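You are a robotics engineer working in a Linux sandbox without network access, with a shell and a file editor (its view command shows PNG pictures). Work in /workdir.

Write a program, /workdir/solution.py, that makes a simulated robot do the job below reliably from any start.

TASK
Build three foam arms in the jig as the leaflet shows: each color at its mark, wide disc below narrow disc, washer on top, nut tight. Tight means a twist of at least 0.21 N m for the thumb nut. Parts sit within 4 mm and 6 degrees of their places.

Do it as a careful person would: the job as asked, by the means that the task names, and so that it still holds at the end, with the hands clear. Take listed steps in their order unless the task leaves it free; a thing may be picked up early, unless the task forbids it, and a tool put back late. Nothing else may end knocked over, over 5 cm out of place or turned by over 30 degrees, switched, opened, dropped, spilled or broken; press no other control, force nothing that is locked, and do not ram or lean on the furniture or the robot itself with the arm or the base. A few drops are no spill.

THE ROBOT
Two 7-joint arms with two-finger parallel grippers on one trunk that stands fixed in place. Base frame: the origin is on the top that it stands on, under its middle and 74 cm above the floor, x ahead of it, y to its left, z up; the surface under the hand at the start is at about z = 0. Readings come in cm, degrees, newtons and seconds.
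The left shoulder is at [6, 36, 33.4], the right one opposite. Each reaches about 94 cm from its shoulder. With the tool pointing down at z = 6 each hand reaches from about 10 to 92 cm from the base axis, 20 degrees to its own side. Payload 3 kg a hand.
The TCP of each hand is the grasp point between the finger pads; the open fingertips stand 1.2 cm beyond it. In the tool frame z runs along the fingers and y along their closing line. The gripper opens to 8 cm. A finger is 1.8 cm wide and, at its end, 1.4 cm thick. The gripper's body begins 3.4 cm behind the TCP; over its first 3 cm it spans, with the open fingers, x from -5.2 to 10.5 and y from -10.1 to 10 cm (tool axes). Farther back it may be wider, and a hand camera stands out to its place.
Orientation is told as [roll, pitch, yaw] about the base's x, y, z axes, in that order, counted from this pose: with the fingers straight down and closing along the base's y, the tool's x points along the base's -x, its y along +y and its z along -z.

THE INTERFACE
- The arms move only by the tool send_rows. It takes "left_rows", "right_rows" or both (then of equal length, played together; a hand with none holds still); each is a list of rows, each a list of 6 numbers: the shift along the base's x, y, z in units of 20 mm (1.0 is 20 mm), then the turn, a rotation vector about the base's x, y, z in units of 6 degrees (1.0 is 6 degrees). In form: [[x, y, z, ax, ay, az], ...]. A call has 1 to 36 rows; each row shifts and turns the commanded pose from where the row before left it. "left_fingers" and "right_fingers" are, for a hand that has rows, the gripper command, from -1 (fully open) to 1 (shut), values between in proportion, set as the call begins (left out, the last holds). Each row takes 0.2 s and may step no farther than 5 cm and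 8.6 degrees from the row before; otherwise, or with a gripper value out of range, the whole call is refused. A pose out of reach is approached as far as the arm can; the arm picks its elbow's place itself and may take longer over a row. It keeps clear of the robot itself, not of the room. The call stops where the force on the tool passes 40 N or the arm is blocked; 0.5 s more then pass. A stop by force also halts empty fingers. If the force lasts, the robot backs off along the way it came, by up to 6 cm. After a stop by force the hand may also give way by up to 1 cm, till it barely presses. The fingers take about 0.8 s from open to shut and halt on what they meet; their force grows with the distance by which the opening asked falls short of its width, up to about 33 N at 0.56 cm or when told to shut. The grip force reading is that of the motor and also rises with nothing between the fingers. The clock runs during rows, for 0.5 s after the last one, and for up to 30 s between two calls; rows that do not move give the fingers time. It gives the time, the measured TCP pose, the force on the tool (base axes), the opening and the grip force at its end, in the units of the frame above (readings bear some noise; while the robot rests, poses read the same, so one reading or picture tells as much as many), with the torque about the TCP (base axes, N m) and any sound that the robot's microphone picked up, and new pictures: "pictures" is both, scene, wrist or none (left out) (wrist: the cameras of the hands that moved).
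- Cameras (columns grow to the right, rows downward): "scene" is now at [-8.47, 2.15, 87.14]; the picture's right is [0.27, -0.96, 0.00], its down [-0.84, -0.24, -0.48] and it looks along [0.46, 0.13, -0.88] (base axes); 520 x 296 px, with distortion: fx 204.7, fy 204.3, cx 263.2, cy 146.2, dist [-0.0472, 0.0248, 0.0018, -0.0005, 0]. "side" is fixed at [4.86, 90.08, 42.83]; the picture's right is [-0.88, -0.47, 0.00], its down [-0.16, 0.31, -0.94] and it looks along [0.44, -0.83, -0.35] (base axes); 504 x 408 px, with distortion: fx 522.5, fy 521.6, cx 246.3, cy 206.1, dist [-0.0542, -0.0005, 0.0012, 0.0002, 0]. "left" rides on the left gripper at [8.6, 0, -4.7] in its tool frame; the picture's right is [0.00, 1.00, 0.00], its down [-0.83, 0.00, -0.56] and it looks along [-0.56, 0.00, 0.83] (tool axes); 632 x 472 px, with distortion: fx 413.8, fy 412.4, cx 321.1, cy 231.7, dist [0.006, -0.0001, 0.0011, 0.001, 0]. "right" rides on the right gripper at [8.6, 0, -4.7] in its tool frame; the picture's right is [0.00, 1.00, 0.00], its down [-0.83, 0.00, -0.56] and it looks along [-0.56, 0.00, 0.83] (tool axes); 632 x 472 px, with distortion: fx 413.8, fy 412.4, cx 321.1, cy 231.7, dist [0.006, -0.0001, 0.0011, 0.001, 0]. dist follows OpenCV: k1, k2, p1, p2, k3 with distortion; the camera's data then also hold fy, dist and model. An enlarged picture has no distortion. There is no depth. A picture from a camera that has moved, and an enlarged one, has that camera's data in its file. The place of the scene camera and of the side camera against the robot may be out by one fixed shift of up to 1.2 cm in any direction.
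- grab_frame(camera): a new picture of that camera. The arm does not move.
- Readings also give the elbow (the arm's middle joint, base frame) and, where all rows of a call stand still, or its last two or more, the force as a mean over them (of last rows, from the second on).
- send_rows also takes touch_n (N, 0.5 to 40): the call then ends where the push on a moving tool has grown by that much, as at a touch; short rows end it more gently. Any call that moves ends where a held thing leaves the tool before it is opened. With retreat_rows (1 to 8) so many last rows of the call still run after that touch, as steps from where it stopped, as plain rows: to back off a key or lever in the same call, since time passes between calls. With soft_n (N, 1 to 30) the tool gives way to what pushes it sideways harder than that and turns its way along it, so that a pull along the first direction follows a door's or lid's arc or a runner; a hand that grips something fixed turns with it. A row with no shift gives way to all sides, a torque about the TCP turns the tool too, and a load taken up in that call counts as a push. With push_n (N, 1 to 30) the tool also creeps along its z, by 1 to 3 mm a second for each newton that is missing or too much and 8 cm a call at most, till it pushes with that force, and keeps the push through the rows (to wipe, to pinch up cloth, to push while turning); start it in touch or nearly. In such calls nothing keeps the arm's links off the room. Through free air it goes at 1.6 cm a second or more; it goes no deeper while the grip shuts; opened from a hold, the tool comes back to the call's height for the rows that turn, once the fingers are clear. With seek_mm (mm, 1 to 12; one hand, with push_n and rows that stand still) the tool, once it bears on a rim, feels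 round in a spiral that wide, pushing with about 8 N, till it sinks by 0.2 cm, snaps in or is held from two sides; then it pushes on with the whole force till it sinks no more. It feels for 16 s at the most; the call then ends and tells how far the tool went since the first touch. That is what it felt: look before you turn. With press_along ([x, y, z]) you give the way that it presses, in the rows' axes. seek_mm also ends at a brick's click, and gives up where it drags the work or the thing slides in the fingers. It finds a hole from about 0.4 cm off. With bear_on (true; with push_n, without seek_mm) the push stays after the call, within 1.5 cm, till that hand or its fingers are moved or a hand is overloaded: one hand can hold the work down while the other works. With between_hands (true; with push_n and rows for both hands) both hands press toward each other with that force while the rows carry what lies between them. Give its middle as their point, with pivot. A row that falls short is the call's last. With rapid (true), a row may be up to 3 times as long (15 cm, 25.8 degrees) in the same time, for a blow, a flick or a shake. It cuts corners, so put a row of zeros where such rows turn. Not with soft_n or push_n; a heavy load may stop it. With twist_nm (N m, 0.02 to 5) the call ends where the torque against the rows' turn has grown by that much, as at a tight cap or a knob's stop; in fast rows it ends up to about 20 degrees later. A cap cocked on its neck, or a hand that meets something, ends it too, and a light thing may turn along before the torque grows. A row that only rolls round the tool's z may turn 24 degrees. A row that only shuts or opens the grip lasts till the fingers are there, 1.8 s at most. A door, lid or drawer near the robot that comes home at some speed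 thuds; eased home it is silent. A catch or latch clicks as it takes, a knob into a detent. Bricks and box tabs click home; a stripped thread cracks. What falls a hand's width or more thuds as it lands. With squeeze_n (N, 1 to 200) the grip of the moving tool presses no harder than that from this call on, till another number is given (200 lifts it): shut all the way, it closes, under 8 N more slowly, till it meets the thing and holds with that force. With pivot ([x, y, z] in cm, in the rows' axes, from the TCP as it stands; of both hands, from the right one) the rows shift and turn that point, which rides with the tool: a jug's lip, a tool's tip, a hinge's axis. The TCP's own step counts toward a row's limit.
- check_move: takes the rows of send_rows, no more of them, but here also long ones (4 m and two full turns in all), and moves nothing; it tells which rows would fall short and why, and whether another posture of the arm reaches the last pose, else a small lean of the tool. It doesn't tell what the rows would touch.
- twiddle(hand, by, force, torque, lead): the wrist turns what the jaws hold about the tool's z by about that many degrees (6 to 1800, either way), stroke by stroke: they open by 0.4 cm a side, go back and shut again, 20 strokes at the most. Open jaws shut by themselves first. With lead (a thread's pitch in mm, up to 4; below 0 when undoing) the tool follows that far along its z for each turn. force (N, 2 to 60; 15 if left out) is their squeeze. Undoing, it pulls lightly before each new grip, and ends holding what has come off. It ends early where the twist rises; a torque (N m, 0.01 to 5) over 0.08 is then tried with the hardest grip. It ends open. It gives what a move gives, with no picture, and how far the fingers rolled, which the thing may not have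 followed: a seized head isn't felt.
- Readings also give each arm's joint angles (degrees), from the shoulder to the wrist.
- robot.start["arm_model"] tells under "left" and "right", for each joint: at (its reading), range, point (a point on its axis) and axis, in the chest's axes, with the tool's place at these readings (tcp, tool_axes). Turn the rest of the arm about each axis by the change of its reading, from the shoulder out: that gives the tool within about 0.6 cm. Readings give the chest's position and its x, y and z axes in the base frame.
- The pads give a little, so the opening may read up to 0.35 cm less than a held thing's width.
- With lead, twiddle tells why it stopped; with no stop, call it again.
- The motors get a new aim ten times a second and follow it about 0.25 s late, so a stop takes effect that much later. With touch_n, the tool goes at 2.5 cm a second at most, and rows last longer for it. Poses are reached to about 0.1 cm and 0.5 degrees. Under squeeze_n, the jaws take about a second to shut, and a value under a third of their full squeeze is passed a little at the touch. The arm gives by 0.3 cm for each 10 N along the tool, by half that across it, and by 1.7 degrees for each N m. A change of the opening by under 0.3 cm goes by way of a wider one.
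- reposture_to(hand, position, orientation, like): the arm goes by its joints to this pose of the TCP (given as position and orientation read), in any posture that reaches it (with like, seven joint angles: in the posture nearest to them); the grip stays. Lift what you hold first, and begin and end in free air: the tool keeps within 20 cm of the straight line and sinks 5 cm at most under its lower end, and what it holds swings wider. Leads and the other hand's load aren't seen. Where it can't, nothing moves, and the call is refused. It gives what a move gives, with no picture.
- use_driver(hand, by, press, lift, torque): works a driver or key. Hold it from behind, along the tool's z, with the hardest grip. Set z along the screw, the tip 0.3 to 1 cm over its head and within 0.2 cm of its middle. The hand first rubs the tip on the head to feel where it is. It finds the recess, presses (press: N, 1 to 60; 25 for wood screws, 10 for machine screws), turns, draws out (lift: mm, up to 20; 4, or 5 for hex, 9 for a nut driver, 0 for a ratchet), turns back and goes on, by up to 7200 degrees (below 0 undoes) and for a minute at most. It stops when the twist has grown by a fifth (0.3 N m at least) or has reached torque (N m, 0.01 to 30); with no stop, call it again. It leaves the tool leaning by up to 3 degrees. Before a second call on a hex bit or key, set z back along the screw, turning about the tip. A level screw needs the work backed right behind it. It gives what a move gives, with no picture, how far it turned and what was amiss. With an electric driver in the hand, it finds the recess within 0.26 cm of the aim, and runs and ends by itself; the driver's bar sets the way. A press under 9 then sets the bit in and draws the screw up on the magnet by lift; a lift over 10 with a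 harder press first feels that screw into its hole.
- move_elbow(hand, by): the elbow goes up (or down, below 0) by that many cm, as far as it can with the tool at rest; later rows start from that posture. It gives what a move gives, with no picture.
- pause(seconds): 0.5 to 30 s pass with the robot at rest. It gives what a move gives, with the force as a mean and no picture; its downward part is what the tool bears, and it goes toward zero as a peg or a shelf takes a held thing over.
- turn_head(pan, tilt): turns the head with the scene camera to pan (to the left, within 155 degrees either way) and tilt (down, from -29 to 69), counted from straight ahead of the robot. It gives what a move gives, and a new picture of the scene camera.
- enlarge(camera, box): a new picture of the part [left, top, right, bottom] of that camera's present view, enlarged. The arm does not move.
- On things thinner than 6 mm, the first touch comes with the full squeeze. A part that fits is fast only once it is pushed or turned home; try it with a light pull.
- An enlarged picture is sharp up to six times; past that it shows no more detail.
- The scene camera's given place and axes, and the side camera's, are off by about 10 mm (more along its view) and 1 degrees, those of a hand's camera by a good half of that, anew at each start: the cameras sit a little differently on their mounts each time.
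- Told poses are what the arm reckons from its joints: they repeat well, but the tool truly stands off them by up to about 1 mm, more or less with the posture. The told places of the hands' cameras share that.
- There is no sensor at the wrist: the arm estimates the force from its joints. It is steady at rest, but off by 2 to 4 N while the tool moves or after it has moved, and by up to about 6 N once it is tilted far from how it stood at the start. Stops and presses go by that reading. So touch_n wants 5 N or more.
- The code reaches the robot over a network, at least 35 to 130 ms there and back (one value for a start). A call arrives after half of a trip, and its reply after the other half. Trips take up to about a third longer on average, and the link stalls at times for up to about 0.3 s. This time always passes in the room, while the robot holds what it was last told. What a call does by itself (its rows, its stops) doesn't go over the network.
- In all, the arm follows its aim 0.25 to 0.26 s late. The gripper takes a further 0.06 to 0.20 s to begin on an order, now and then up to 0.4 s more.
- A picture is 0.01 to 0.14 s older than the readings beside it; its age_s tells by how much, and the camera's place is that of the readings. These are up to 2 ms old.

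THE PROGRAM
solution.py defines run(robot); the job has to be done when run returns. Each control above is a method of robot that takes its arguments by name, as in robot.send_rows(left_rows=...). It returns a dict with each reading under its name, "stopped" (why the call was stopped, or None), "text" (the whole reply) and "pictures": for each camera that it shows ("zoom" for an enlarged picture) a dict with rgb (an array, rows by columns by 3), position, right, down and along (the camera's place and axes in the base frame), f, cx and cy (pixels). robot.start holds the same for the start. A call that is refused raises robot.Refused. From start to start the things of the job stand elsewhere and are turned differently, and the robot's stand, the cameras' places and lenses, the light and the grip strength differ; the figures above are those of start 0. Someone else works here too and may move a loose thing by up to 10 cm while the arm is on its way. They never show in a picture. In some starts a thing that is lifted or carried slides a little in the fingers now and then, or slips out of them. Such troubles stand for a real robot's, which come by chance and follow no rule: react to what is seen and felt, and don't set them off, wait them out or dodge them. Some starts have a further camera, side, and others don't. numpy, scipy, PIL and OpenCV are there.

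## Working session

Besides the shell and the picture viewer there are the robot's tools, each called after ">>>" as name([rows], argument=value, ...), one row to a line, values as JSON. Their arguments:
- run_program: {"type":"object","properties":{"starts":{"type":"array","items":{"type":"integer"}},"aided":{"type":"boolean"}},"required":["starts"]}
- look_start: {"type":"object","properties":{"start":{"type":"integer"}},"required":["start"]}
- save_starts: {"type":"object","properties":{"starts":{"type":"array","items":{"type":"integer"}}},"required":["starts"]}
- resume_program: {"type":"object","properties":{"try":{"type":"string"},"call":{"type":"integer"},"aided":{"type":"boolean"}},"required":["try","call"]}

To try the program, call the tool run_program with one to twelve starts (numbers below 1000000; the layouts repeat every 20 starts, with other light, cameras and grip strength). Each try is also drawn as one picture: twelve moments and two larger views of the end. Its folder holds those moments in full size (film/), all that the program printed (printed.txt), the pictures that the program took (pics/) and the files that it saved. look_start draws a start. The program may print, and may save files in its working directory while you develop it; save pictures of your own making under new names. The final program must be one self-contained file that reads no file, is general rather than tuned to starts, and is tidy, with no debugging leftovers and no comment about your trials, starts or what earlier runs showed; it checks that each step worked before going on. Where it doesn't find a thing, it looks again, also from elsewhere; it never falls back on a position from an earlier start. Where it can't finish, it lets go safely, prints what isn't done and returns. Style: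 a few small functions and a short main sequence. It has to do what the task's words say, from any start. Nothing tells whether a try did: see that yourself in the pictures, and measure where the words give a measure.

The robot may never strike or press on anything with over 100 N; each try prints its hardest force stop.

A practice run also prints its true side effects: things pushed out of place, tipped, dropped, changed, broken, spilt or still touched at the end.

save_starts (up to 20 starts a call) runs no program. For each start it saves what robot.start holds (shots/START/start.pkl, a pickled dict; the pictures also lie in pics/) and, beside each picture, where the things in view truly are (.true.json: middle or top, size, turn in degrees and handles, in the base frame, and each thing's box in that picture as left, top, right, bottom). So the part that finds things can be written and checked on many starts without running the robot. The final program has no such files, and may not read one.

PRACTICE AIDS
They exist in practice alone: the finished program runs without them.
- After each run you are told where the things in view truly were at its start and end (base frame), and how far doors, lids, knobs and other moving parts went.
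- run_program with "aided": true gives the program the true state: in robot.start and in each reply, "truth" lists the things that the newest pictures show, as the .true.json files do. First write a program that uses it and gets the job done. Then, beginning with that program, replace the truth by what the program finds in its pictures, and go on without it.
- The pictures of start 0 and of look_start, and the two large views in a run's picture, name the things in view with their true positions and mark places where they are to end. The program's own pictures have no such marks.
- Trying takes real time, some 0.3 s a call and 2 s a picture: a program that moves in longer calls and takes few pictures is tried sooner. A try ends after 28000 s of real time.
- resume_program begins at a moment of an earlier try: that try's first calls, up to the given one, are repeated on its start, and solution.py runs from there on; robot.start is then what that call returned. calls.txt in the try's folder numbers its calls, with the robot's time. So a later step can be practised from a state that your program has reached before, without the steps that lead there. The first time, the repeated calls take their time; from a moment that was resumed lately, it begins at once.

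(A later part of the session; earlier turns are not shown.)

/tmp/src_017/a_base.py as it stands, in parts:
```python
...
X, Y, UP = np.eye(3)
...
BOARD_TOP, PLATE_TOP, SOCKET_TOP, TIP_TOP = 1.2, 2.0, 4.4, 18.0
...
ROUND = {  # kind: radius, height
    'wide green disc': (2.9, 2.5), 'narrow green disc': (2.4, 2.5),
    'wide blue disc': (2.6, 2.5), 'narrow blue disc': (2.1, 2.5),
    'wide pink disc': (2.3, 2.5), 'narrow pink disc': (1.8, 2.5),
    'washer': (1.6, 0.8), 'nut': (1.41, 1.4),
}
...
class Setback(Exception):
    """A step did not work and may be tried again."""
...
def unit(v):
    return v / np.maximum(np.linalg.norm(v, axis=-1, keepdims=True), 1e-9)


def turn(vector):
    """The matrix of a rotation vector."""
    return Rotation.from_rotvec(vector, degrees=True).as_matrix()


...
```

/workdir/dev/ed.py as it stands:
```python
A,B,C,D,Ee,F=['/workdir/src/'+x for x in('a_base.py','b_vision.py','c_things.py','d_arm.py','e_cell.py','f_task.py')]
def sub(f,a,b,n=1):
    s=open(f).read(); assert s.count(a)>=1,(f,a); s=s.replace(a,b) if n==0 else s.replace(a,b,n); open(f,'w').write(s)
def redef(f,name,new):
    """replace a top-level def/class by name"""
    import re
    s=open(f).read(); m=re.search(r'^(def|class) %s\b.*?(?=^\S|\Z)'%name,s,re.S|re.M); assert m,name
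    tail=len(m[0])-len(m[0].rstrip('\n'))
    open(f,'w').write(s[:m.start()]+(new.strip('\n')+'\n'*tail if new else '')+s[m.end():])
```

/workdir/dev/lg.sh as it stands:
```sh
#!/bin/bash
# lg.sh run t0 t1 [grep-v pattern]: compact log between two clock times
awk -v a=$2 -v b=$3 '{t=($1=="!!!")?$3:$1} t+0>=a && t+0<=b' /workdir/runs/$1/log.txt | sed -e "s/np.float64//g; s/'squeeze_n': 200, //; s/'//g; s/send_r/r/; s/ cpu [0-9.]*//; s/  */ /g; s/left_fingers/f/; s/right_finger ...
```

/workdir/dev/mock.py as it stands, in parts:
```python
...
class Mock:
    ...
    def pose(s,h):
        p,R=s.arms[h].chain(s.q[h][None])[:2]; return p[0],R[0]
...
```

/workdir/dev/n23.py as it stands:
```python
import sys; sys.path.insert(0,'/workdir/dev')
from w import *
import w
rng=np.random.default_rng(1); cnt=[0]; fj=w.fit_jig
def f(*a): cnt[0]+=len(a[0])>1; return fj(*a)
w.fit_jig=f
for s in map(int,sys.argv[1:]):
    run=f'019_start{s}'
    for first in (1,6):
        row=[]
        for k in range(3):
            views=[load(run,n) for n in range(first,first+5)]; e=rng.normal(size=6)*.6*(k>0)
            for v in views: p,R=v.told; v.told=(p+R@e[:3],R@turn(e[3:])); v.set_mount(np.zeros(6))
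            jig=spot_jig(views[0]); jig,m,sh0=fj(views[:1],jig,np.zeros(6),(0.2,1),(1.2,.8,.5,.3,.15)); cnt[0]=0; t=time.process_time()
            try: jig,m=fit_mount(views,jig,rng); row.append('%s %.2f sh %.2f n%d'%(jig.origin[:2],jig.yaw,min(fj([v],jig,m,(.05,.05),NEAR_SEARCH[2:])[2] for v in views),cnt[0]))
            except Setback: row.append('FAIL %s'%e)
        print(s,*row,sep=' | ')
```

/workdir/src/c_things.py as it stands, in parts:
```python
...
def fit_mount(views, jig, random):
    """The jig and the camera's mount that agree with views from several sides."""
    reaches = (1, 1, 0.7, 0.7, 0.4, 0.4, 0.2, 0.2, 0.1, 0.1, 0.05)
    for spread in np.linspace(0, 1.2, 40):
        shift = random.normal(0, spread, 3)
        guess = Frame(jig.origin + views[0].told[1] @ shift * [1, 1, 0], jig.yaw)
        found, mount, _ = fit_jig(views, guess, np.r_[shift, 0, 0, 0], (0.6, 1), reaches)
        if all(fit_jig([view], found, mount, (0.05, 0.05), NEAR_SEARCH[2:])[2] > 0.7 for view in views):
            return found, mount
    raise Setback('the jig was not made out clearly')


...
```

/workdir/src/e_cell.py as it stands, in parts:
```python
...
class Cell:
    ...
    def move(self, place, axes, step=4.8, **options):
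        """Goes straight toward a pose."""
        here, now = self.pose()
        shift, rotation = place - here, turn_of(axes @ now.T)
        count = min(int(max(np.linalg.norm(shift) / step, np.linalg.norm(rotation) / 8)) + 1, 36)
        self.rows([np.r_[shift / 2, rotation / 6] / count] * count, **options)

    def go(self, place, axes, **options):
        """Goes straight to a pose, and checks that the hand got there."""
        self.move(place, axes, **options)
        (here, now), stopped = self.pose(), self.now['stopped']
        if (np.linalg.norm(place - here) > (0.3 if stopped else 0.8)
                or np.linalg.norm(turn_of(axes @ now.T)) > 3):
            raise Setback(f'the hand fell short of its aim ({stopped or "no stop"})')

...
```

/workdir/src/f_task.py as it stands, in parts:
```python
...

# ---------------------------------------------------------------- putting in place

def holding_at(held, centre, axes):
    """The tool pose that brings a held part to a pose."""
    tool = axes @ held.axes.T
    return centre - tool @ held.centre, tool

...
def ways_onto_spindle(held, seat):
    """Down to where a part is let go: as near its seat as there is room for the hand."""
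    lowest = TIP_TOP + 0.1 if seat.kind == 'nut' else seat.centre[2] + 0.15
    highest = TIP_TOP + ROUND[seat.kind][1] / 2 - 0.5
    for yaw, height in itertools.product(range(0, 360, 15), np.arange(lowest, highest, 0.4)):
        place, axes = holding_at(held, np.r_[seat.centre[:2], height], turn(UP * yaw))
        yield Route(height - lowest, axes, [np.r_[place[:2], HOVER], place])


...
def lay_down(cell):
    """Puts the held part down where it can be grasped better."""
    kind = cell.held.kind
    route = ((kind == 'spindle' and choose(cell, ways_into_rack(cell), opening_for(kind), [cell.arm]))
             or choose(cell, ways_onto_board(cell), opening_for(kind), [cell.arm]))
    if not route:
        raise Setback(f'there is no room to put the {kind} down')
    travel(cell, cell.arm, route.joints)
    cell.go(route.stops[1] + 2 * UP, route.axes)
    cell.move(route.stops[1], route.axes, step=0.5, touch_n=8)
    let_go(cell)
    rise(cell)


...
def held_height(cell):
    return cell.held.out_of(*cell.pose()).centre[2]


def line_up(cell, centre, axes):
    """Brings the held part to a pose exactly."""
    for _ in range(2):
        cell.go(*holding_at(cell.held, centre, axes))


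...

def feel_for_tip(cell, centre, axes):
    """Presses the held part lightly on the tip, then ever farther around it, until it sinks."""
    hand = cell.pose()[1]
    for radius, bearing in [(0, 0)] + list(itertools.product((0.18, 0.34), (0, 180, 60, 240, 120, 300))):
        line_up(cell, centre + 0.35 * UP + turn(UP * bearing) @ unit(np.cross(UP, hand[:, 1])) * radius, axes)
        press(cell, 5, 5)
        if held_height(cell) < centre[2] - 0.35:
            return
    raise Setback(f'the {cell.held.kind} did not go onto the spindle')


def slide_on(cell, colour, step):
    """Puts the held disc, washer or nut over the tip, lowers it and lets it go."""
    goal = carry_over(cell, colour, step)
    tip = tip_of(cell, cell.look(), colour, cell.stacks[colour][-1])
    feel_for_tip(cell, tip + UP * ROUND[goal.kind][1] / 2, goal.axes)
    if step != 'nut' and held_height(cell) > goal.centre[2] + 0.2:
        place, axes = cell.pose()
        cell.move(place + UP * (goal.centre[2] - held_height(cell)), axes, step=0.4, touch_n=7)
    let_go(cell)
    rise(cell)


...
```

```bash
cd /workdir && cat > /tmp/e5.py <<'E'
import sys; sys.path.insert(0,'/workdir/dev')
from ed import *
sub(C,"reaches = (1, 1, 0.7, 0.7, 0.4, 0.4, 0.2, 0.2, 0.1, 0.1, 0.05)\n    for spread in np.linspace(0, 1.2, 40):","reaches = (3, 3, 2, 2, 1.5, 1, 1, 0.7, 0.4, 0.2, 0.2, 0.1, 0.1, 0.05)\n    for spread in np.linspace(0, 1.5, 25):")
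sub(C,"np.r_[shift, 0, 0, 0], (0.6, 1), reaches)","np.r_[shift, 0, 0, 0], (1, 1), reaches)")
sub(C,"NEAR_SEARCH[2:])[2] > 0.7 for","NEAR_SEARCH[2:])[2] > 0.6 for")
redef(F,'feel_for_tip','''
def feel_for_tip(cell, centre, axes):
    """Lowers the held part onto the tip, then ever farther around it; tells whether it sank."""
    way = unit(np.cross(UP, cell.pose()[1][:, 1]))
    around = [turn(UP * bearing) @ way * radius
              for radius in (0.18, 0.34) for bearing in (0, 180, 60, 240, 120, 300)]
    for offset in [0, *around, 0]:
        line_up(cell, centre + offset + 0.35 * UP, axes)
        place, hand = cell.pose()
        cell.move(place - UP * (held_height(cell) - centre[2] + THREADED), hand, step=0.15, touch_n=9)
        if held_height(cell) < centre[2] - THREADED / 2:
            return True
    return False
''')
sub(F,"""    feel_for_tip(cell, tip + UP * ROUND[goal.kind][1] / 2, goal.axes)
    if step != 'nut' and held_height(cell) > goal.centre[2] + 0.2:
""","""    sank = feel_for_tip(cell, tip + UP * ROUND[goal.kind][1] / 2, goal.axes)
    if not sank and step != 'nut':  # a nut is never lifted off: once on, it would draw the spindle out
        raise Setback(f'the {goal.kind} did not go onto the spindle')
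    if held_height(cell) > goal.centre[2] + 0.2 and step != 'nut':
""")
sub(F,"highest = TIP_TOP + ROUND[seat.kind][1] / 2 - 0.5","highest = TIP_TOP + ROUND[seat.kind][1] / 2 - THREADED + 0.2")
sub(F,"""# ---------------------------------------------------------------- putting in place

""","""# ---------------------------------------------------------------- putting in place

THREADED = 0.72  # how far a part must be over the tip before it is let go


""")
sub(F,"""    cell.go(route.stops[1] + 2 * UP, route.axes)
    cell.move(route.stops[1], route.axes, step=0.5, touch_n=8)
""","""    cell.move(route.stops[1], route.axes, step=0.6, touch_n=9)
""")
E
python3 /tmp/e5.py; export OMP_NUM_THREADS=1; python3 -u dev/n23.py 21 22 23 24 25 26 > /tmp/a.txt & python3 -u dev/n23.py 29 30 32 36 37 39 >/tmp/b.txt; wait; cat /tmp/a.txt /tmp/b.txt | grep -oE "FAIL.{30}|n[0-9]+" | sort | uniq -c | tr '\n' ' '; cat /tmp/a.txt /tmp/b.txt | cut -c1-40 | paste - - ; grep -h -A1 REFUSED runs/019_start37/log.txt | cut -c1-260; W=200 Q=1 bash dev/lg.sh 019_start37 88 104 "identify" | head
```

```text
      1 FAIL [ 0.37  1.53 -0.6  -0.75  0.3      64 n1       1 n13       1 n16       2 n3       1 n6       2 n7 21 | [36.    5.01] -0.08 sh 0.91 n1 | [3	21 | [36.08  5.03] 0.04 sh 0.93 n1 | [36
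22 | [31.01 -0.07] -0.07 sh 0.90 n1 | [3	22 | [30.95  0.  ] 0.15 sh 0.95 n1 | [30
23 | [35.88 -0.09] -0.00 sh 0.87 n1 | [3	23 | [36.07 -0.15] -0.07 sh 0.86 n1 | [3
24 | [30.94 -0.06] 0.42 sh 0.94 n1 | [30	24 | [30.9  -0.04] 0.08 sh 0.92 n1 | [30
25 | [35.97  4.98] 0.06 sh 0.89 n1 | [35	25 | [36.06  4.99] -0.02 sh 0.95 n1 | [3
26 | [36.    5.02] 0.09 sh 0.90 n1 | [36	26 | [35.93  5.1 ] 0.32 sh 0.93 n1 | [35
29 | [35.93  4.99] 0.19 sh 0.74 n1 | [35	29 | [35.94  4.97] 0.03 sh 0.90 n1 | [35
30 | [31.03 -0.04] 0.07 sh 0.92 n1 | [31	30 | [30.99  0.06] 0.08 sh 0.93 n1 | [30
32 | [36.01 -5.01] -0.01 sh 0.92 n1 | [3	32 | [36.02 -4.97] -0.02 sh 0.93 n1 | [3
36 | [35.95  4.97] 0.03 sh 0.89 n1 | [35	36 | [35.99  4.95] -0.10 sh 0.94 n1 | [3
37 | [36.04 14.99] 0.03 sh 0.92 n1 | [36	37 | [35.96 14.99] -0.08 sh 0.92 n1 | [3
39 | [35.93  5.03] 0.05 sh 0.87 n1 | [35	39 | [35.96  5.06] -0.02 sh 0.92 n1 | [3
  94.6 REFUSED reposture_to {'hand': 'right', 'position': array([25.8, 37.4, 37.7]), 'orientation': array([53.1, 17.8, 39.8]), 'like': array([55.2, 33.1, 12.8, 76.9, 52.1, 66.6, 14.1])}
  95.9    #84 send_r r 2 {} [36.78, 36.64, 27.18] q [ 44  50  38  63 -27  66 -12] F [-0.9, 0.5, -1.1] Mz -0.13 w 2.05
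--
  95.9 REFUSED reposture_to {'hand': 'right', 'position': array([36. , 23.6, 29. ]), 'orientation': array([ -0. ,  78.2, -90.2]), 'like': array([ 55.9,  13.4,   2.5, 122.3, 131.5,  42.7,  31.9])}
  97.1    #86 send_r r 2 {} [36.61, 32.81, 30.46] q [ 37  41  41  75 -24  64 -13] F [-1.5, 0.2, -0.5] Mz 0.07 w 2.05
 88.6 #76 r r 1 {f: 0.05} [36.95, 39.99, 7.97] q [ 52 72 32 49 -31 57 -13] F [-1.6, 0.0, 0.5] Mz -0.01 w 3.81
 88.6 refit v53 spindle [36.96 39.97 3.64] tilt 89.6 sh 0.84 ERR [-0.04 -0.03 0.04] tt 90 moved [ 0.01 -0.01 -0.01]
 91.0 #78 r r 4 {touch_n: 12} [36.93, 40.51, 4.02] q [ 55 79 31 40 -30 56 -15] F [-1.8, 0.2, 0.8] Mz -0.01 w 3.81
 92.2 #79 r r 1 {f: 1.0} [36.94, 40.51, 4.03] q [ 55 79 31 40 -30 56 -15] F [-1.9, 0.3, 0.9] Mz -0.05 w 2.05
 93.2 #80 r r 2 [36.96, 40.58, 5.96] q [ 54 77 31 42 -30 57 -15] F [-1.7, 0.1, -1.0] Mz 0.02 w 2.05
 94.6 #81 r r 4 [36.9, 40.51, 24.01] q [ 54 63 33 42 -26 72 -15] F [-2.2, 0.2, -0.9] Mz 0.08 w 2.05
 94.6 held v54 spindle [36.9 39.96 23.65] tilt 88.0 sh 0.92 ERR [-0. -0.04 0.05] tt 90 intool [0.6 0. 0.26] [ 0.98 -0. -0.21]
 94.6 REFUSED reposture_to {hand: right, position: array([25.8, 37.4, 37.7]), orientation: array([53.1, 17.8, 39.8]), like: array([55.2, 33.1, 12.8, 76.9, 52.1, 66.6, 14.1])}
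 95.9 #84 r r 2 [36.78, 36.64, 27.18] q [ 44 50 38 63 -27 66 -12] F [-0.9, 0.5, -1.1] Mz -0.13 w 2.05
!!! At 96 s: reposture_to was refused: it found no way there; nothing moved.
```

```bash
cd /workdir && ls && wc -l src/*.py && cat dev/build.sh
```

```text
dev
m.png
pics
runs
shots
solution.py
src
start0
view
   72 src/a_base.py
  158 src/b_vision.py
  380 src/c_things.py
  156 src/d_arm.py
  266 src/e_cell.py
  607 src/f_task.py
 1639 total
#!/bin/bash
# build.sh [hook files] : solution.py = src/* (+ dev hooks)
cd /workdir; cat src/[a-f]_*.py "$@" > solution.py
```

```bash
cd /workdir && cat src/f_task.py
```

```text
# ---------------------------------------------------------------- looking around

def look_from(cell, point, distance, slant, headings, arms):
    """Aims a hand camera at a point from the first heading that will do, and takes a picture."""
    routes = []
    for rank, heading in enumerate(headings):
        axes = pointing_down(cell.jig.yaw + heading, angle(cell.arm.sight, UP) - slant)
        routes.append(Route(0.7 * rank, axes, [point - axes @ (cell.arm.lens + distance * cell.arm.sight)]))
    route = choose(cell, routes, 8, arms)
    if route is None:
        raise Setback('no arm can look there')
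    travel(cell, route.arm, route.joints)
    if cell.reading('grip_width') < 7.8:
        cell.grip(8)
    return cell.look()


def find_jig(cell, arm):
    for x, y in ((37, 5), (37, -12), (37, 22), (47, 5), (30, 5)):
        view = look_from(cell, np.array([x, y, PLATE_TOP]), 41, 6, (0, 20, -20), [arm])
        jig = spot_jig(view)
        if jig:
            return view, jig
    raise Setback('the jig was not found')


def calibrate(cell, arm):
    """Finds how a hand camera sits on its mount and where the jig is, from several sides."""
    view, jig = find_jig(cell, arm)
    cell.jig, arm.mount, _ = fit_jig([view], jig, np.zeros(6), (0.2, 1), (1.2, 0.8, 0.5, 0.3, 0.15))
    arm.cast = view.cast = colour_cast(view, cell.jig)
    marks, views = read_marks(view, cell.jig), [view]
    for y, heading, slant in ((-8, 75, 34), (-8, 0, 20), (8, 0, 20), (8, -75, 34)):
        headings = heading + np.array([0, -15, 15, -30, 30, -45, 45])
        views.append(look_from(cell, cell.jig.point(-1, y, SOCKET_TOP), 22, slant, headings, [arm]))
    if len(marks) < len(COLOURS):
        raise Setback('the marks on the jig were not made out')
    arm.jig, arm.mount = fit_mount(views, cell.jig, cell.random)
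    cell.jig, cell.marks = arm.jig, marks


def calibrate_outlook(cell):
    """Brings the view of the parked left hand into line with the right arm's reckoning of the jig."""
    right, left = cell.arms
    cell.outlook = View(cell.robot.grab_frame(camera='left')['pictures']['left'], left.mount, left.cast)
    view = cell.look_across(right.jig.point(-1, 0, PLATE_TOP), 9)
    fits = [fit_jig([view], right.jig, left.mount + np.r_[0, 0, 0, tilt, 0], (0.15, 0.001), (0.5,) + NEAR_SEARCH)
            for tilt in itertools.product((-0.8, -0.4, 0, 0.4, 0.8), repeat=2)]
    _, mount, share = max(fits, key=lambda found: found[2])
    if share < 0.55:
        raise Setback('the jig was not made out from the side')
    cell.outlook.set_mount(mount)


def overview(cell, x, y, headings=(0, 15, -15, 30, -30), distance=41):
    return look_from(cell, cell.jig.point(x, y, PLATE_TOP), distance, 6, headings, cell.arms)


def covers(view, part, point):
    """Whether a part lies on the line of sight through a point."""
    way = unit(point - view.eye)
    return any(np.linalg.norm(np.cross(part.centre + part.axis * z - view.eye, way)) < radius + 0.6
               for radius, low, high in part.sections() for z in np.linspace(low, high, 6))


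def take_stock(cell, view):
    """Adds the loose parts that a picture shows in full, in place of what was known there."""
    def is_free(points):
        on_jig, on_leaflet = ((points - frame.origin) @ frame.axes for frame in (cell.jig, cell.leaflet))
        return ~((on_leaflet[..., 0] > -0.5) & (abs(on_leaflet[..., 1]) < 21.5)
                 | (abs(on_jig[..., 0]) < 2.2) & (abs(on_jig[..., 1]) < 11.5))

    def in_sight(part):
        return view.shows(view.project(part.surface())).mean() > 0.95

    settled = [cell.seated(colour, step) for colour in COLOURS for step in cell.stacks[colour]]
    settled += [part for part in cell.loose if not in_sight(part)]
    labels = [cell.jig.point(LABEL_X, y + shift, PLATE_TOP) for y in SOCKETS for shift in (-2, 0, 2)]
    for kind, point, way in sightings(view, is_free):
        on_label = 'disc' in kind and np.linalg.norm(labels - point, axis=1).min() < 1.2
        if on_label or any(covers(view, part, point) for part in settled):
            continue
        part = identify(cell.enlarge(view, point, 11 if kind == 'spindle' else 4.5), cell.jig, kind, point, way)
        if part and in_sight(part):
            settled.append(part)
            cell.loose = [old for old in cell.loose if np.linalg.norm(old.centre - part.centre) > 2] + [part]


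def survey(cell):
    """Looks over the whole board: the leaflet, the loose parts and the spindles' rack."""
    views = []
    for y in (27, 0, -27):
        views.append(overview(cell, 0, y))
        cell.leaflet = fit_leaflet(views, cell.jig)
        take_stock(cell, views[-1])
    cell.slots = [part for part in cell.loose if part.kind == 'spindle' and part.centre[2] > 3.1]


def find(cell, kind, count):
    """Seeks ever farther from the hand, until so many loose parts of a kind are known."""
    near, sweep = cell.pose()[0], [(0, y) for y in (-27, 0, 27)]
    wider = [(x, y) for x in (-10, 9) for y in (-42, -14, 14, 42)]
    outlooks = [(*spot, headings) for spots, headings in (
        (sweep, (0, 15, -15, 30, -30)), (wider, (0, 45, -45, 90, -90)), (sweep + wider, (70, -70, 120, -120, 180)))
        for spot in sorted(spots, key=lambda spot: np.linalg.norm(cell.jig.point(*spot, 0) - near))]
    while sum(part.kind == kind for part in cell.loose) < count:
        if not outlooks:
            raise Setback(f'a {kind} was not found')
        try:
            take_stock(cell, overview(cell, *outlooks.pop(0)))
        except Setback as setback:
            print(f'Looking elsewhere: {setback}.')


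# ---------------------------------------------------------------- picking up

DETOUR = 40


def approach(cost, axes, place):
    """The route to a grasp: from above, and over the last stretch along the fingers."""
    near = place - 6 * axes[:, 2]
    return Route(cost, axes, [np.r_[near[:2], HOVER], near, place])


def spindle_grasps(part):
    """Across the sleeve, with the camera over the thread."""
    level = np.array([part.axis, np.cross(-UP, part.axis), -UP]).T
    level[:, 1] = unit(level[:, 1])
    level[:, 2] = np.cross(level[:, 0], level[:, 1])
    for roll, lean, depth, back in itertools.product(range(-30, 31, 3), (10, 5), (0.4, 0.7), (0.7, 1.2, 2.5, 4)):
        axes = level @ turn(X * roll) @ turn(Y * -lean)
        cost = abs(roll) / 8 - lean / 10 + 2 * depth + back
        yield approach(cost, axes, part.centre - back * part.axis - depth * axes[:, 2])


def round_grasps(part):
    """Across the rim, as nearly along the part's axis as there is room for."""
    ideal = {'washer': 1.0, 'nut': 0.75}.get(part.kind, 0.7)
    upright = part.axis * np.copysign(1, part.axis[2])
    frame = turn(UP * np.degrees(np.arctan2(upright[1], upright[0]))) @ turn(Y * part.tilt)
    for yaw, lean in itertools.product(range(0, 360, 15), range(-80, 81, 10)):
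        axes = frame @ pointing_down(yaw, lean)
        slant = angle(axes[:, 2], -UP)
        if slant > 55 or abs(axes[2, 1]) > 0.2:
            continue
        for depth, aside in itertools.product({ideal, ideal + 0.15, 1.15}, (0, -0.4, 0.4)):
            cost = abs(lean) / 6 + slant / 25 + 6 * (depth - ideal) + 2 * abs(aside)
            cost += 10 * (part.kind == 'nut' and (lean != 0 or aside != 0 or depth > 1))
            yield approach(cost, axes, part.centre - axes @ [aside, 0, depth])


def refit(view, part):
    """A loose part measured anew from close by."""
    if part.kind == 'spindle':
        seen = fit_part(view, part, 0.3 * np.eye(3), part.axes.T[:2] * 2, NEAR_SEARCH)
    elif part.tilt < 1:
        seen = fit_part(view, part, LEVEL_SHIFTS / 2, [], (0.5,) + NEAR_SEARCH)
    else:
        seen = fit_part(view, part, 0.25 * np.eye(3), part.axes.T[:2] * 5, (0.5,) + NEAR_SEARCH)
    if seen.share < 0.55 or np.linalg.norm(seen.centre - part.centre) > 0.9 or not has_colour(view, seen):
        raise Setback(f'the {part.kind} is no longer where it was')
    return seen


def opening_for(kind):
    return min(width_of(kind) + 1.6, 8)


def in_fingers(part, place, axes):
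    """A part in tool axes once the fingers have centred it; a round one's z faces the palm."""
    held = part.into(place, axes)
    held.centre[1] = 0
    return held.moved(0, held.axes[:, 0] * 180) if part.kind != 'spindle' and held.axis[2] > 0 else held


def grasp_options(cell, arm, part, colour, step):
    """An arm's best grasps of a part; one that does not let it place the part costs a detour."""
    grasps = list((spindle_grasps if step == 'spindle' else round_grasps)(part))
    failed = [old.axes for old in cell.tried if np.linalg.norm(old.stops[2] - part.centre) < 2]
    for route in grasps:
        route.cost += cell.random.uniform(0, 0.5) + 6 * sum(abs(axes - route.axes).max() < 0.4 for axes in failed)
    while route := choose(cell, grasps, opening_for(part.kind), [arm], but=part):
        onward = plan_placing(cell, arm, in_fingers(part, route.stops[2], route.axes), colour, step)
        route.cost += (onward.cost if onward else DETOUR) + 10 * (1 - part.share)
        yield route
        if onward or step != 'spindle' or arm.name == 'left':
            return
        grasps = [other for other in grasps if angle(other.axes[:, 1], route.axes[:, 1]) > 5]


def plan_pick(cell, colour, step):
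    """The best route to a part for a step, and the part; the spindles still to come count too."""
    options = []
    for part in (part for part in cell.loose if part.kind == step.format(colour)):
        routes = [route for arm in cell.arms for route in grasp_options(cell, arm, part, colour, step)]
        if routes:
            options.append((min(routes, key=lambda route: route.cost), part))
    later = [other for other in cell.marks if other != colour and not cell.stacks[other]]
    for route, part in sorted(options, key=lambda option: option[0].cost) if later else ():
        then = copy.copy(cell)
        then.loose = [other for other in cell.loose if other is not part]
        then.stacks = {**cell.stacks, colour: [step]}
        following, _ = plan_pick(then, later[0], step)
        if following and following.cost < DETOUR / 2:
            break
        route.cost += DETOUR
    return min(options, key=lambda option: option[0].cost, default=(None, None))


def close_in(cell, part, route):
    """Brings the open fingers round a part, once two pictures agree on where it lies."""
    place, axes = route.stops[2], route.axes
    cell.go(route.stops[1], axes, opening=8)
    for picture in range(4):
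        before, part = part, refit(cell.look(), part)
        change = swing(before.axis, part.axis)
        place, axes = part.centre + change @ (place - before.centre), change @ axes
        if picture and np.linalg.norm(part.centre - before.centre) < 0.25:
            cell.go(place, axes, step=1, touch_n=12)
            return part
        cell.go(place - 4 * axes[:, 2], axes, opening=opening_for(part.kind))
    raise Setback(f'the {part.kind} does not lie still')


def pick(cell, colour, step):
    """Grasps a part for a step and lifts it."""
    kind = step.format(colour)
    find(cell, kind, sum(step.format(other) == kind and step not in cell.stacks[other] for other in COLOURS))
    route, part = plan_pick(cell, colour, step)
    if route is None:
        cell.loose = [part for part in cell.loose if part.kind != kind]
        raise Setback(f'there is no room to grasp a {kind}')
    cell.tried.append(route)
    travel(cell, route.arm, route.joints)
    cell.loose.remove(part)
    part = close_in(cell, part, route)
    cell.grip(0)
    if abs(cell.reading('grip_width') - width_of(kind) + 0.1) > 0.3:
        cell.grip(opening_for(kind))
        raise Setback(f'the fingers did not close on the {kind}')
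    place, axes = cell.pose()
    cell.held, cell.begun = in_fingers(part, place, axes), (colour, step)
    cell.move(place + 2 * UP, axes, step=1.5)
    if angle(axes[:, 2], -UP) > 12:
        cell.move(place + 2 * UP - 6 * axes[:, 2], axes)
    rise(cell)
    measure_held(cell)


def measure_held(cell):
    """Updates how the part lies in the fingers; it can slide and pivot between the pads."""
    view, (place, axes) = cell.look(), cell.pose()
    part, (x, y, z) = cell.held.out_of(place, axes), axes.T

    def fitted(guess, freedom):
        return fit_part(view, guess, [freedom * 0.15 * x, 0.05 * y, freedom * 0.15 * z],
                        [freedom * 2 * y, 0.5 * x, 0.5 * z], NEAR_SEARCH[2 - freedom:])

    best = fitted(part, 1)
    if best.share < 0.8:
        slid = best_of([fitted(part.moved(-drop * UP, pivot * y), 2)
                        for drop in (0, 0.4, 0.8) for pivot in (-30, -15, 0, 15, 30)])
        best = slid if slid.share > best.share + 0.12 else best
    if best.share > 0.45:
        cell.held = best.into(place, axes)


def watch_spindle(cell):
    """Measures the spindle over the jig with both hands' cameras; its own cannot see the foot."""
    measure_held(cell)
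    place, axes = cell.pose()
    part, across = cell.held.out_of(place, axes), axes[:, 1]
    view, sight = cell.look_across(part.centre, 8.5), axes @ unit(cell.held.centre - cell.arm.lens)
    shifts = [0.3 * sight, 0.08 * np.cross(sight, across), 0.1 * across]
    part = best_of([fit_part(view, part.moved(0, pivot * across), shifts, [4 * across, 0.5 * axes[:, 2]],
                             (0.5,) + NEAR_SEARCH) for pivot in (0, -7, 7)])
    rolled = best_of([fit_part(view, part.moved(0, roll * part.axis), [], [6 * part.axis], NEAR_SEARCH[2:])
                      for roll in range(-40, 41, 10)])
    if rolled.share > part.share + 0.015 and angle(rolled.axes[:, 0], part.axes[:, 0]) > 10:
        part = rolled
    if part.share > 0.5:
        cell.held = part.into(place, axes)


# ---------------------------------------------------------------- putting in place

THREADED = 0.72  # how far a part must be over the tip before it is let go


def holding_at(held, centre, axes):
    """The tool pose that brings a held part to a pose."""
    tool = axes @ held.axes.T
    return centre - tool @ held.centre, tool


def ways_into_socket(held, seat):
    for yaw, height in itertools.product(range(0, 360, 90), (HOVER + 5, HOVER - 4)):
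        place, axes = holding_at(held, seat.centre, turn(UP * yaw) @ seat.axes)
        yield Route(height < HOVER, axes, [np.r_[place[:2], height], place, place - 5 * axes[:, 2]])


def ways_onto_spindle(held, seat):
    """Down to where a part is let go: as near its seat as there is room for the hand."""
    lowest = TIP_TOP + 0.1 if seat.kind == 'nut' else seat.centre[2] + 0.15
    highest = TIP_TOP + ROUND[seat.kind][1] / 2 - THREADED + 0.2
    for yaw, height in itertools.product(range(0, 360, 15), np.arange(lowest, highest, 0.4)):
        place, axes = holding_at(held, np.r_[seat.centre[:2], height], turn(UP * yaw))
        yield Route(height - lowest, axes, [np.r_[place[:2], HOVER], place])


def plan_placing(cell, arm, held, colour, step):
    """The route on which an arm can put a part in its place with a given grasp, or None."""
    seat, opening, askew = cell.seated(colour, step), opening_for(held.kind), angle(held.axis, -UP)
    if step == 'spindle':
        return choose(cell, ways_into_socket(held, seat), opening, [arm]) if arm.name == 'right' else None
    if step == 'nut' and (askew > 5 or abs(held.centre[0]) > 0.25 or held.centre[2] > 1.1):
        return None
    return choose(cell, ways_onto_spindle(held, seat), opening, [arm], colour, wound=step == 'nut')


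def carry_over(cell, colour, step):
    """Takes the held part over its place, measuring it again there; gives the route on from there."""
    for _ in range(3):
        route, planned = plan_placing(cell, cell.arm, cell.held, colour, step), cell.held
        if route is None:
            break
        travel(cell, cell.arm, route.joints)
        (watch_spindle if step == 'spindle' else measure_held)(cell)
        change = cell.held.into(planned.centre, planned.axes)
        if np.linalg.norm(turn_of(change.axes)) < 3 and np.linalg.norm(change.centre) < 0.3:
            return planned.out_of(route.stops[1], route.axes)
    lay_down(cell)
    raise Setback(f'the {planned.kind} lay badly in the fingers')


def let_go(cell):
    opening, cell.held = opening_for(cell.held.kind), None
    cell.grip(opening)


def ways_into_rack(cell):
    """To the free slots of the spindles' rack, the farthest from the robot preferred."""
    for slot, roll in itertools.product(cell.slots, range(0, 360, 90)):
        if all(np.linalg.norm(part.centre - slot.centre) > 3 for part in cell.loose):
            place, axes = holding_at(cell.held, slot.centre + 0.1 * UP, slot.axes @ turn(UP * roll))
            yield Route(-slot.centre[0] / 2, axes, [np.r_[place[:2], HOVER], place])


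def ways_onto_board(cell):
    """To free spots of the board, with the held part as flat as the hand allows."""
    spots = np.array([cell.jig.point(x, y, 2) for x in range(-14, 15, 2) for y in range(-31, 32, 2)])
    room = gaps(cell.obstacles(cell.arm) + floors(cell.jig)[:1], spots[:, None], np.zeros(1))
    merit = room - 0.06 * np.linalg.norm(spots - cell.jig.point(4, 0, 2), axis=1)
    for spot, yaw, lean in itertools.product(np.argsort(-merit)[:24:3], range(0, 360, 30), (0, 15, 30)):
        axis = pointing_down(yaw) @ cell.held.axis
        flat = unit(axis * [1, 1, 0]) if cell.held.kind == 'spindle' else UP
        axes = turn(unit(np.cross(axis, flat)) * max(angle(axis, flat) - lean, 0)) @ pointing_down(yaw)
        part = cell.held.out_of(np.zeros(3), axes)
        for spare in (0.15, 0.5, 1.0):
            place = np.r_[(spots[spot] - part.centre)[:2], BOARD_TOP + spare - part.bottom()]
            yield Route(lean / 8 + 2 * spare - merit[spot], axes, [np.r_[place[:2], HOVER], place])


def lay_down(cell):
    """Puts the held part down where it can be grasped better."""
    kind = cell.held.kind
    route = ((kind == 'spindle' and choose(cell, ways_into_rack(cell), opening_for(kind), [cell.arm]))
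             or choose(cell, ways_onto_board(cell), opening_for(kind), [cell.arm]))
    if not route:
        raise Setback(f'there is no room to put the {kind} down')
    travel(cell, cell.arm, route.joints)
    cell.move(route.stops[1], route.axes, step=0.6, touch_n=9)
    let_go(cell)
    rise(cell)


def press(cell, force, rows=6, **options):
    cell.rows([STILL] * rows, push_n=force, press_along=[0, 0, -1], **options)


def held_height(cell):
    return cell.held.out_of(*cell.pose()).centre[2]


def line_up(cell, centre, axes):
    """Brings the held part to a pose exactly."""
    for _ in range(2):
        cell.go(*holding_at(cell.held, centre, axes))


def push_home(cell, seat):
    """Presses the held spindle into its socket, and tells whether its foot is well inside."""
    mouth = seat.centre + UP * (SOCKET_TOP - PLATE_TOP)
    cell.go(*holding_at(cell.held, mouth + 1.5 * UP, seat.axes))
    watch_spindle(cell)
    line_up(cell, mouth + 0.3 * UP, seat.axes)
    sought = False
    for _ in range(6):
        before = held_height(cell)
        press(cell, 14, 10)
        if before - held_height(cell) < 0.1:
            if held_height(cell) < mouth[2] - 0.7 or sought:
                break
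            press(cell, 12, 3, seek_mm=4)
            sought = True
        if held_height(cell) < seat.centre[2] + 0.12:
            break
    watch_spindle(cell)
    return held_height(cell) < mouth[2] - 1.6


def plug_in(cell, colour, step):
    """Stands the held spindle in its socket; where the square foot catches, it is turned a little."""
    for twist in (0, 5, -10, 15, -20, 10):
        if push_home(cell, carry_over(cell, colour, step)):
            let_go(cell)
            place, axes = cell.pose()
            cell.go(place - 5 * axes[:, 2], axes)
            return cell.grip(8)
        rise(cell)
        cell.held = cell.held.moved(0, twist * cell.held.axis)
    raise Setback('the spindle did not go into its socket')


def sight_stack(cell, view, colour, step):
    """The part of a step as seen on its spindle: at its seat's height, a nut anywhere on the thread."""
    part = cell.seated(colour, step)
    if cell.held:
        view.hide(cell.held.out_of(*cell.pose()).surface())
    if step != 'nut':
        return fit_part(view, part, LEVEL_SHIFTS / 2, [], NEAR_SEARCH)
    part.centre[:2] = tip_of(cell, view, colour, 'narrow {} disc')[:2]
    return best_of([fit_part(view, part.moved(UP * lift, np.zeros(3)), np.diag([0.06, 0.06, 0.3]), [], NEAR_SEARCH)
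                    for lift in (0, 0.5, 1.0)])


def tip_of(cell, view, colour, step):
    """Where a spindle's tip is, by the part of a step and the socket under it."""
    part, seat = sight_stack(cell, view, colour, step), cell.seated(colour, step)
    lean = (part.centre - seat.centre) * (part.share > 0.45)
    return np.r_[(seat.centre + lean * (1.3 if 'wide' in step or step == 'spindle' else 1))[:2], TIP_TOP]


def feel_for_tip(cell, centre, axes):
    """Lowers the held part onto the tip, then ever farther around it; tells whether it sank."""
    way = unit(np.cross(UP, cell.pose()[1][:, 1]))
    around = [turn(UP * bearing) @ way * radius
              for radius in (0.18, 0.34) for bearing in (0, 180, 60, 240, 120, 300)]
    for offset in [0, *around, 0]:
        line_up(cell, centre + offset + 0.35 * UP, axes)
        place, hand = cell.pose()
        cell.move(place - UP * (held_height(cell) - centre[2] + THREADED), hand, step=0.15, touch_n=9)
        if held_height(cell) < centre[2] - THREADED / 2:
            return True
    return False


def slide_on(cell, colour, step):
    """Puts the held disc, washer or nut over the tip, lowers it and lets it go."""
    goal = carry_over(cell, colour, step)
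    tip = tip_of(cell, cell.look(), colour, cell.stacks[colour][-1])
    sank = feel_for_tip(cell, tip + UP * ROUND[goal.kind][1] / 2, goal.axes)
    if not sank and step != 'nut':  # a nut is never lifted off: once on, it would draw the spindle out
        raise Setback(f'the {goal.kind} did not go onto the spindle')
    if held_height(cell) > goal.centre[2] + 0.2 and step != 'nut':
        place, axes = cell.pose()
        cell.move(place + UP * (goal.centre[2] - held_height(cell)), axes, step=0.4, touch_n=7)
    let_go(cell)
    rise(cell)


def pictures_of(cell, point):
    """Pictures of a point over the jig: from where the hand is, then from other sides."""
    yield cell.look()
    rise(cell)
    for headings in ((0, 30, -30), (60, -60, 90, -90), (-60, -90, -120, 180, 150, 120)):
        yield look_from(cell, point, 22, 30, headings, [cell.arm])


def check_stack(cell, colour, step):
    """The part of a step as seen on its spindle, or None; notes what the stack holds."""
    seat = cell.seated(colour, step)
    if step not in cell.stacks[colour]:
        cell.stacks[colour].append(step)
    for view in pictures_of(cell, seat.centre):
        if view.shows(view.project(seat.surface())).mean() > 0.6:
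            part = sight_stack(cell, view, colour, step)
            if part.share > 0.55 and np.linalg.norm((part.centre - seat.centre)[:2]) < 0.5:
                return part
    cell.stacks[colour].pop()
    return None


# ---------------------------------------------------------------- tightening

STROKE_ROWS, ROW_ROLL = 12, 23.9
NUT_DEPTH, LIGHT_GRIP, TIGHT = 0.85, 10, 0.33  # cm beyond the TCP, N, N m


def roll(cell, share, **options):
    """Rolls the hand by a share of a stroke; a positive one tightens."""
    cell.rows([np.r_[0, 0, 0, cell.pose()[1][:, 2] * share * ROW_ROLL / 6]] * STROKE_ROWS, **options)


def take_nut(cell, centre, axes, squeeze):
    """Closes the upright hand on the nut on its spindle."""
    cell.go(centre + NUT_DEPTH * UP, swing(axes[:, 2], -UP) @ axes, opening=opening_for('nut'))
    cell.grip(0, squeeze)
    if abs(cell.reading('grip_width') - width_of('nut') + 0.1) > 0.3:
        cell.grip(opening_for('nut'))
        raise Setback('the fingers did not close on the nut on its spindle')


def run_down(cell, centre, axes):
    """Spins the nut down its thread with a light grip, which slips once the nut is seated."""
    heights = np.arange(centre[2], STEPS['nut'], -THREAD_LEAD * STROKE_ROWS * ROW_ROLL / 360)
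    for stroke, height in enumerate(heights):
        take_nut(cell, np.r_[centre[:2], height], axes, LIGHT_GRIP)
        roll(cell, 1, **({} if stroke else {'push_n': 4}))
        cell.grip(opening_for('nut'))
        roll(cell, -1 if height > heights[-1] else -0.5)


def twist_home(cell, centre):
    for _ in range(8):
        take_nut(cell, np.r_[centre[:2], STEPS['nut']], cell.pose()[1], 200)
        cell.call('twiddle', hand=cell.arm.name, by=150, force=33, torque=TIGHT, lead=10 * THREAD_LEAD)
        if 'rose to the torque' in cell.now['text']:
            return
    raise Setback('the nut did not come tight')


def tighten(cell, colour, nut):
    """Turns a nut that was seen on its spindle until it is tight, and checks that it is down."""
    route = plan_placing(cell, cell.arm, Part('nut', NUT_DEPTH * UP, TOOL_DOWN), colour, 'nut')
    if route is None:
        raise Setback('there is no room to turn the nut')
    travel(cell, cell.arm, route.joints)
    run_down(cell, nut.centre, route.axes)
    twist_home(cell, nut.centre)
    cell.grip(opening_for('nut'))
    rise(cell)
    nut = check_stack(cell, colour, 'nut')
    if nut is None or nut.centre[2] > STEPS['nut'] + 0.25:
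        raise Setback('the nut is not down on its washer')


# ---------------------------------------------------------------- the job

PATIENCE = 500  # seconds for one step


def put_on(cell, colour, step):
    """Brings one part to its place, unless an earlier try has left it there, and checks it."""
    part = not cell.held and cell.begun == (colour, step) and check_stack(cell, colour, step)
    if not part:
        if not cell.held:
            pick(cell, colour, step)
        (plug_in if step == 'spindle' else slide_on)(cell, colour, step)
        part = check_stack(cell, colour, step)
    if not part:
        raise Setback(f'the {step.format(colour)} was not seen in its place')
    if step == 'nut':
        tighten(cell, colour, part)
    rise(cell)


def insist(cell, action, *arguments, tries=10):
    """Does a step, and after a setback lifts the hand and tries again."""
    deadline = cell.now['clock'] + PATIENCE
    for left in range(tries, 0, -1):
        try:
            return action(cell, *arguments)
        except Setback as setback:
            print(f'At {cell.now["clock"]:.0f} s: {setback}.')
            if left == 1 or cell.now['clock'] > deadline:
                raise
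        with contextlib.suppress(Setback):
            rise(cell)
            if cell.held is None:
                cell.grip(8)


def clear_hands(cell):
    """Puts down what is still held and parks the working arm."""
    if cell.held:
        lay_down(cell)
    rise(cell)
    travel(cell, cell.arm, cell.arm.parked)


def run(robot):
    cell, to_do = Cell(robot), [(colour, step) for step in STEPS for colour in COLOURS]
    try:
        for arm in reversed(cell.arms):
            insist(cell, calibrate, arm, tries=3)
        insist(cell, calibrate_outlook, tries=3)
        insist(cell, survey, tries=3)
        for step, colour in itertools.product(STEPS, cell.marks):
            insist(cell, put_on, colour, step)
            to_do.remove((colour, step))
    except Setback:
        print('Not done:', ', '.join(f'{colour} {step.replace(" {}", "")}' for colour, step in to_do))
    with contextlib.suppress(Setback):
        insist(cell, clear_hands, tries=3)
```

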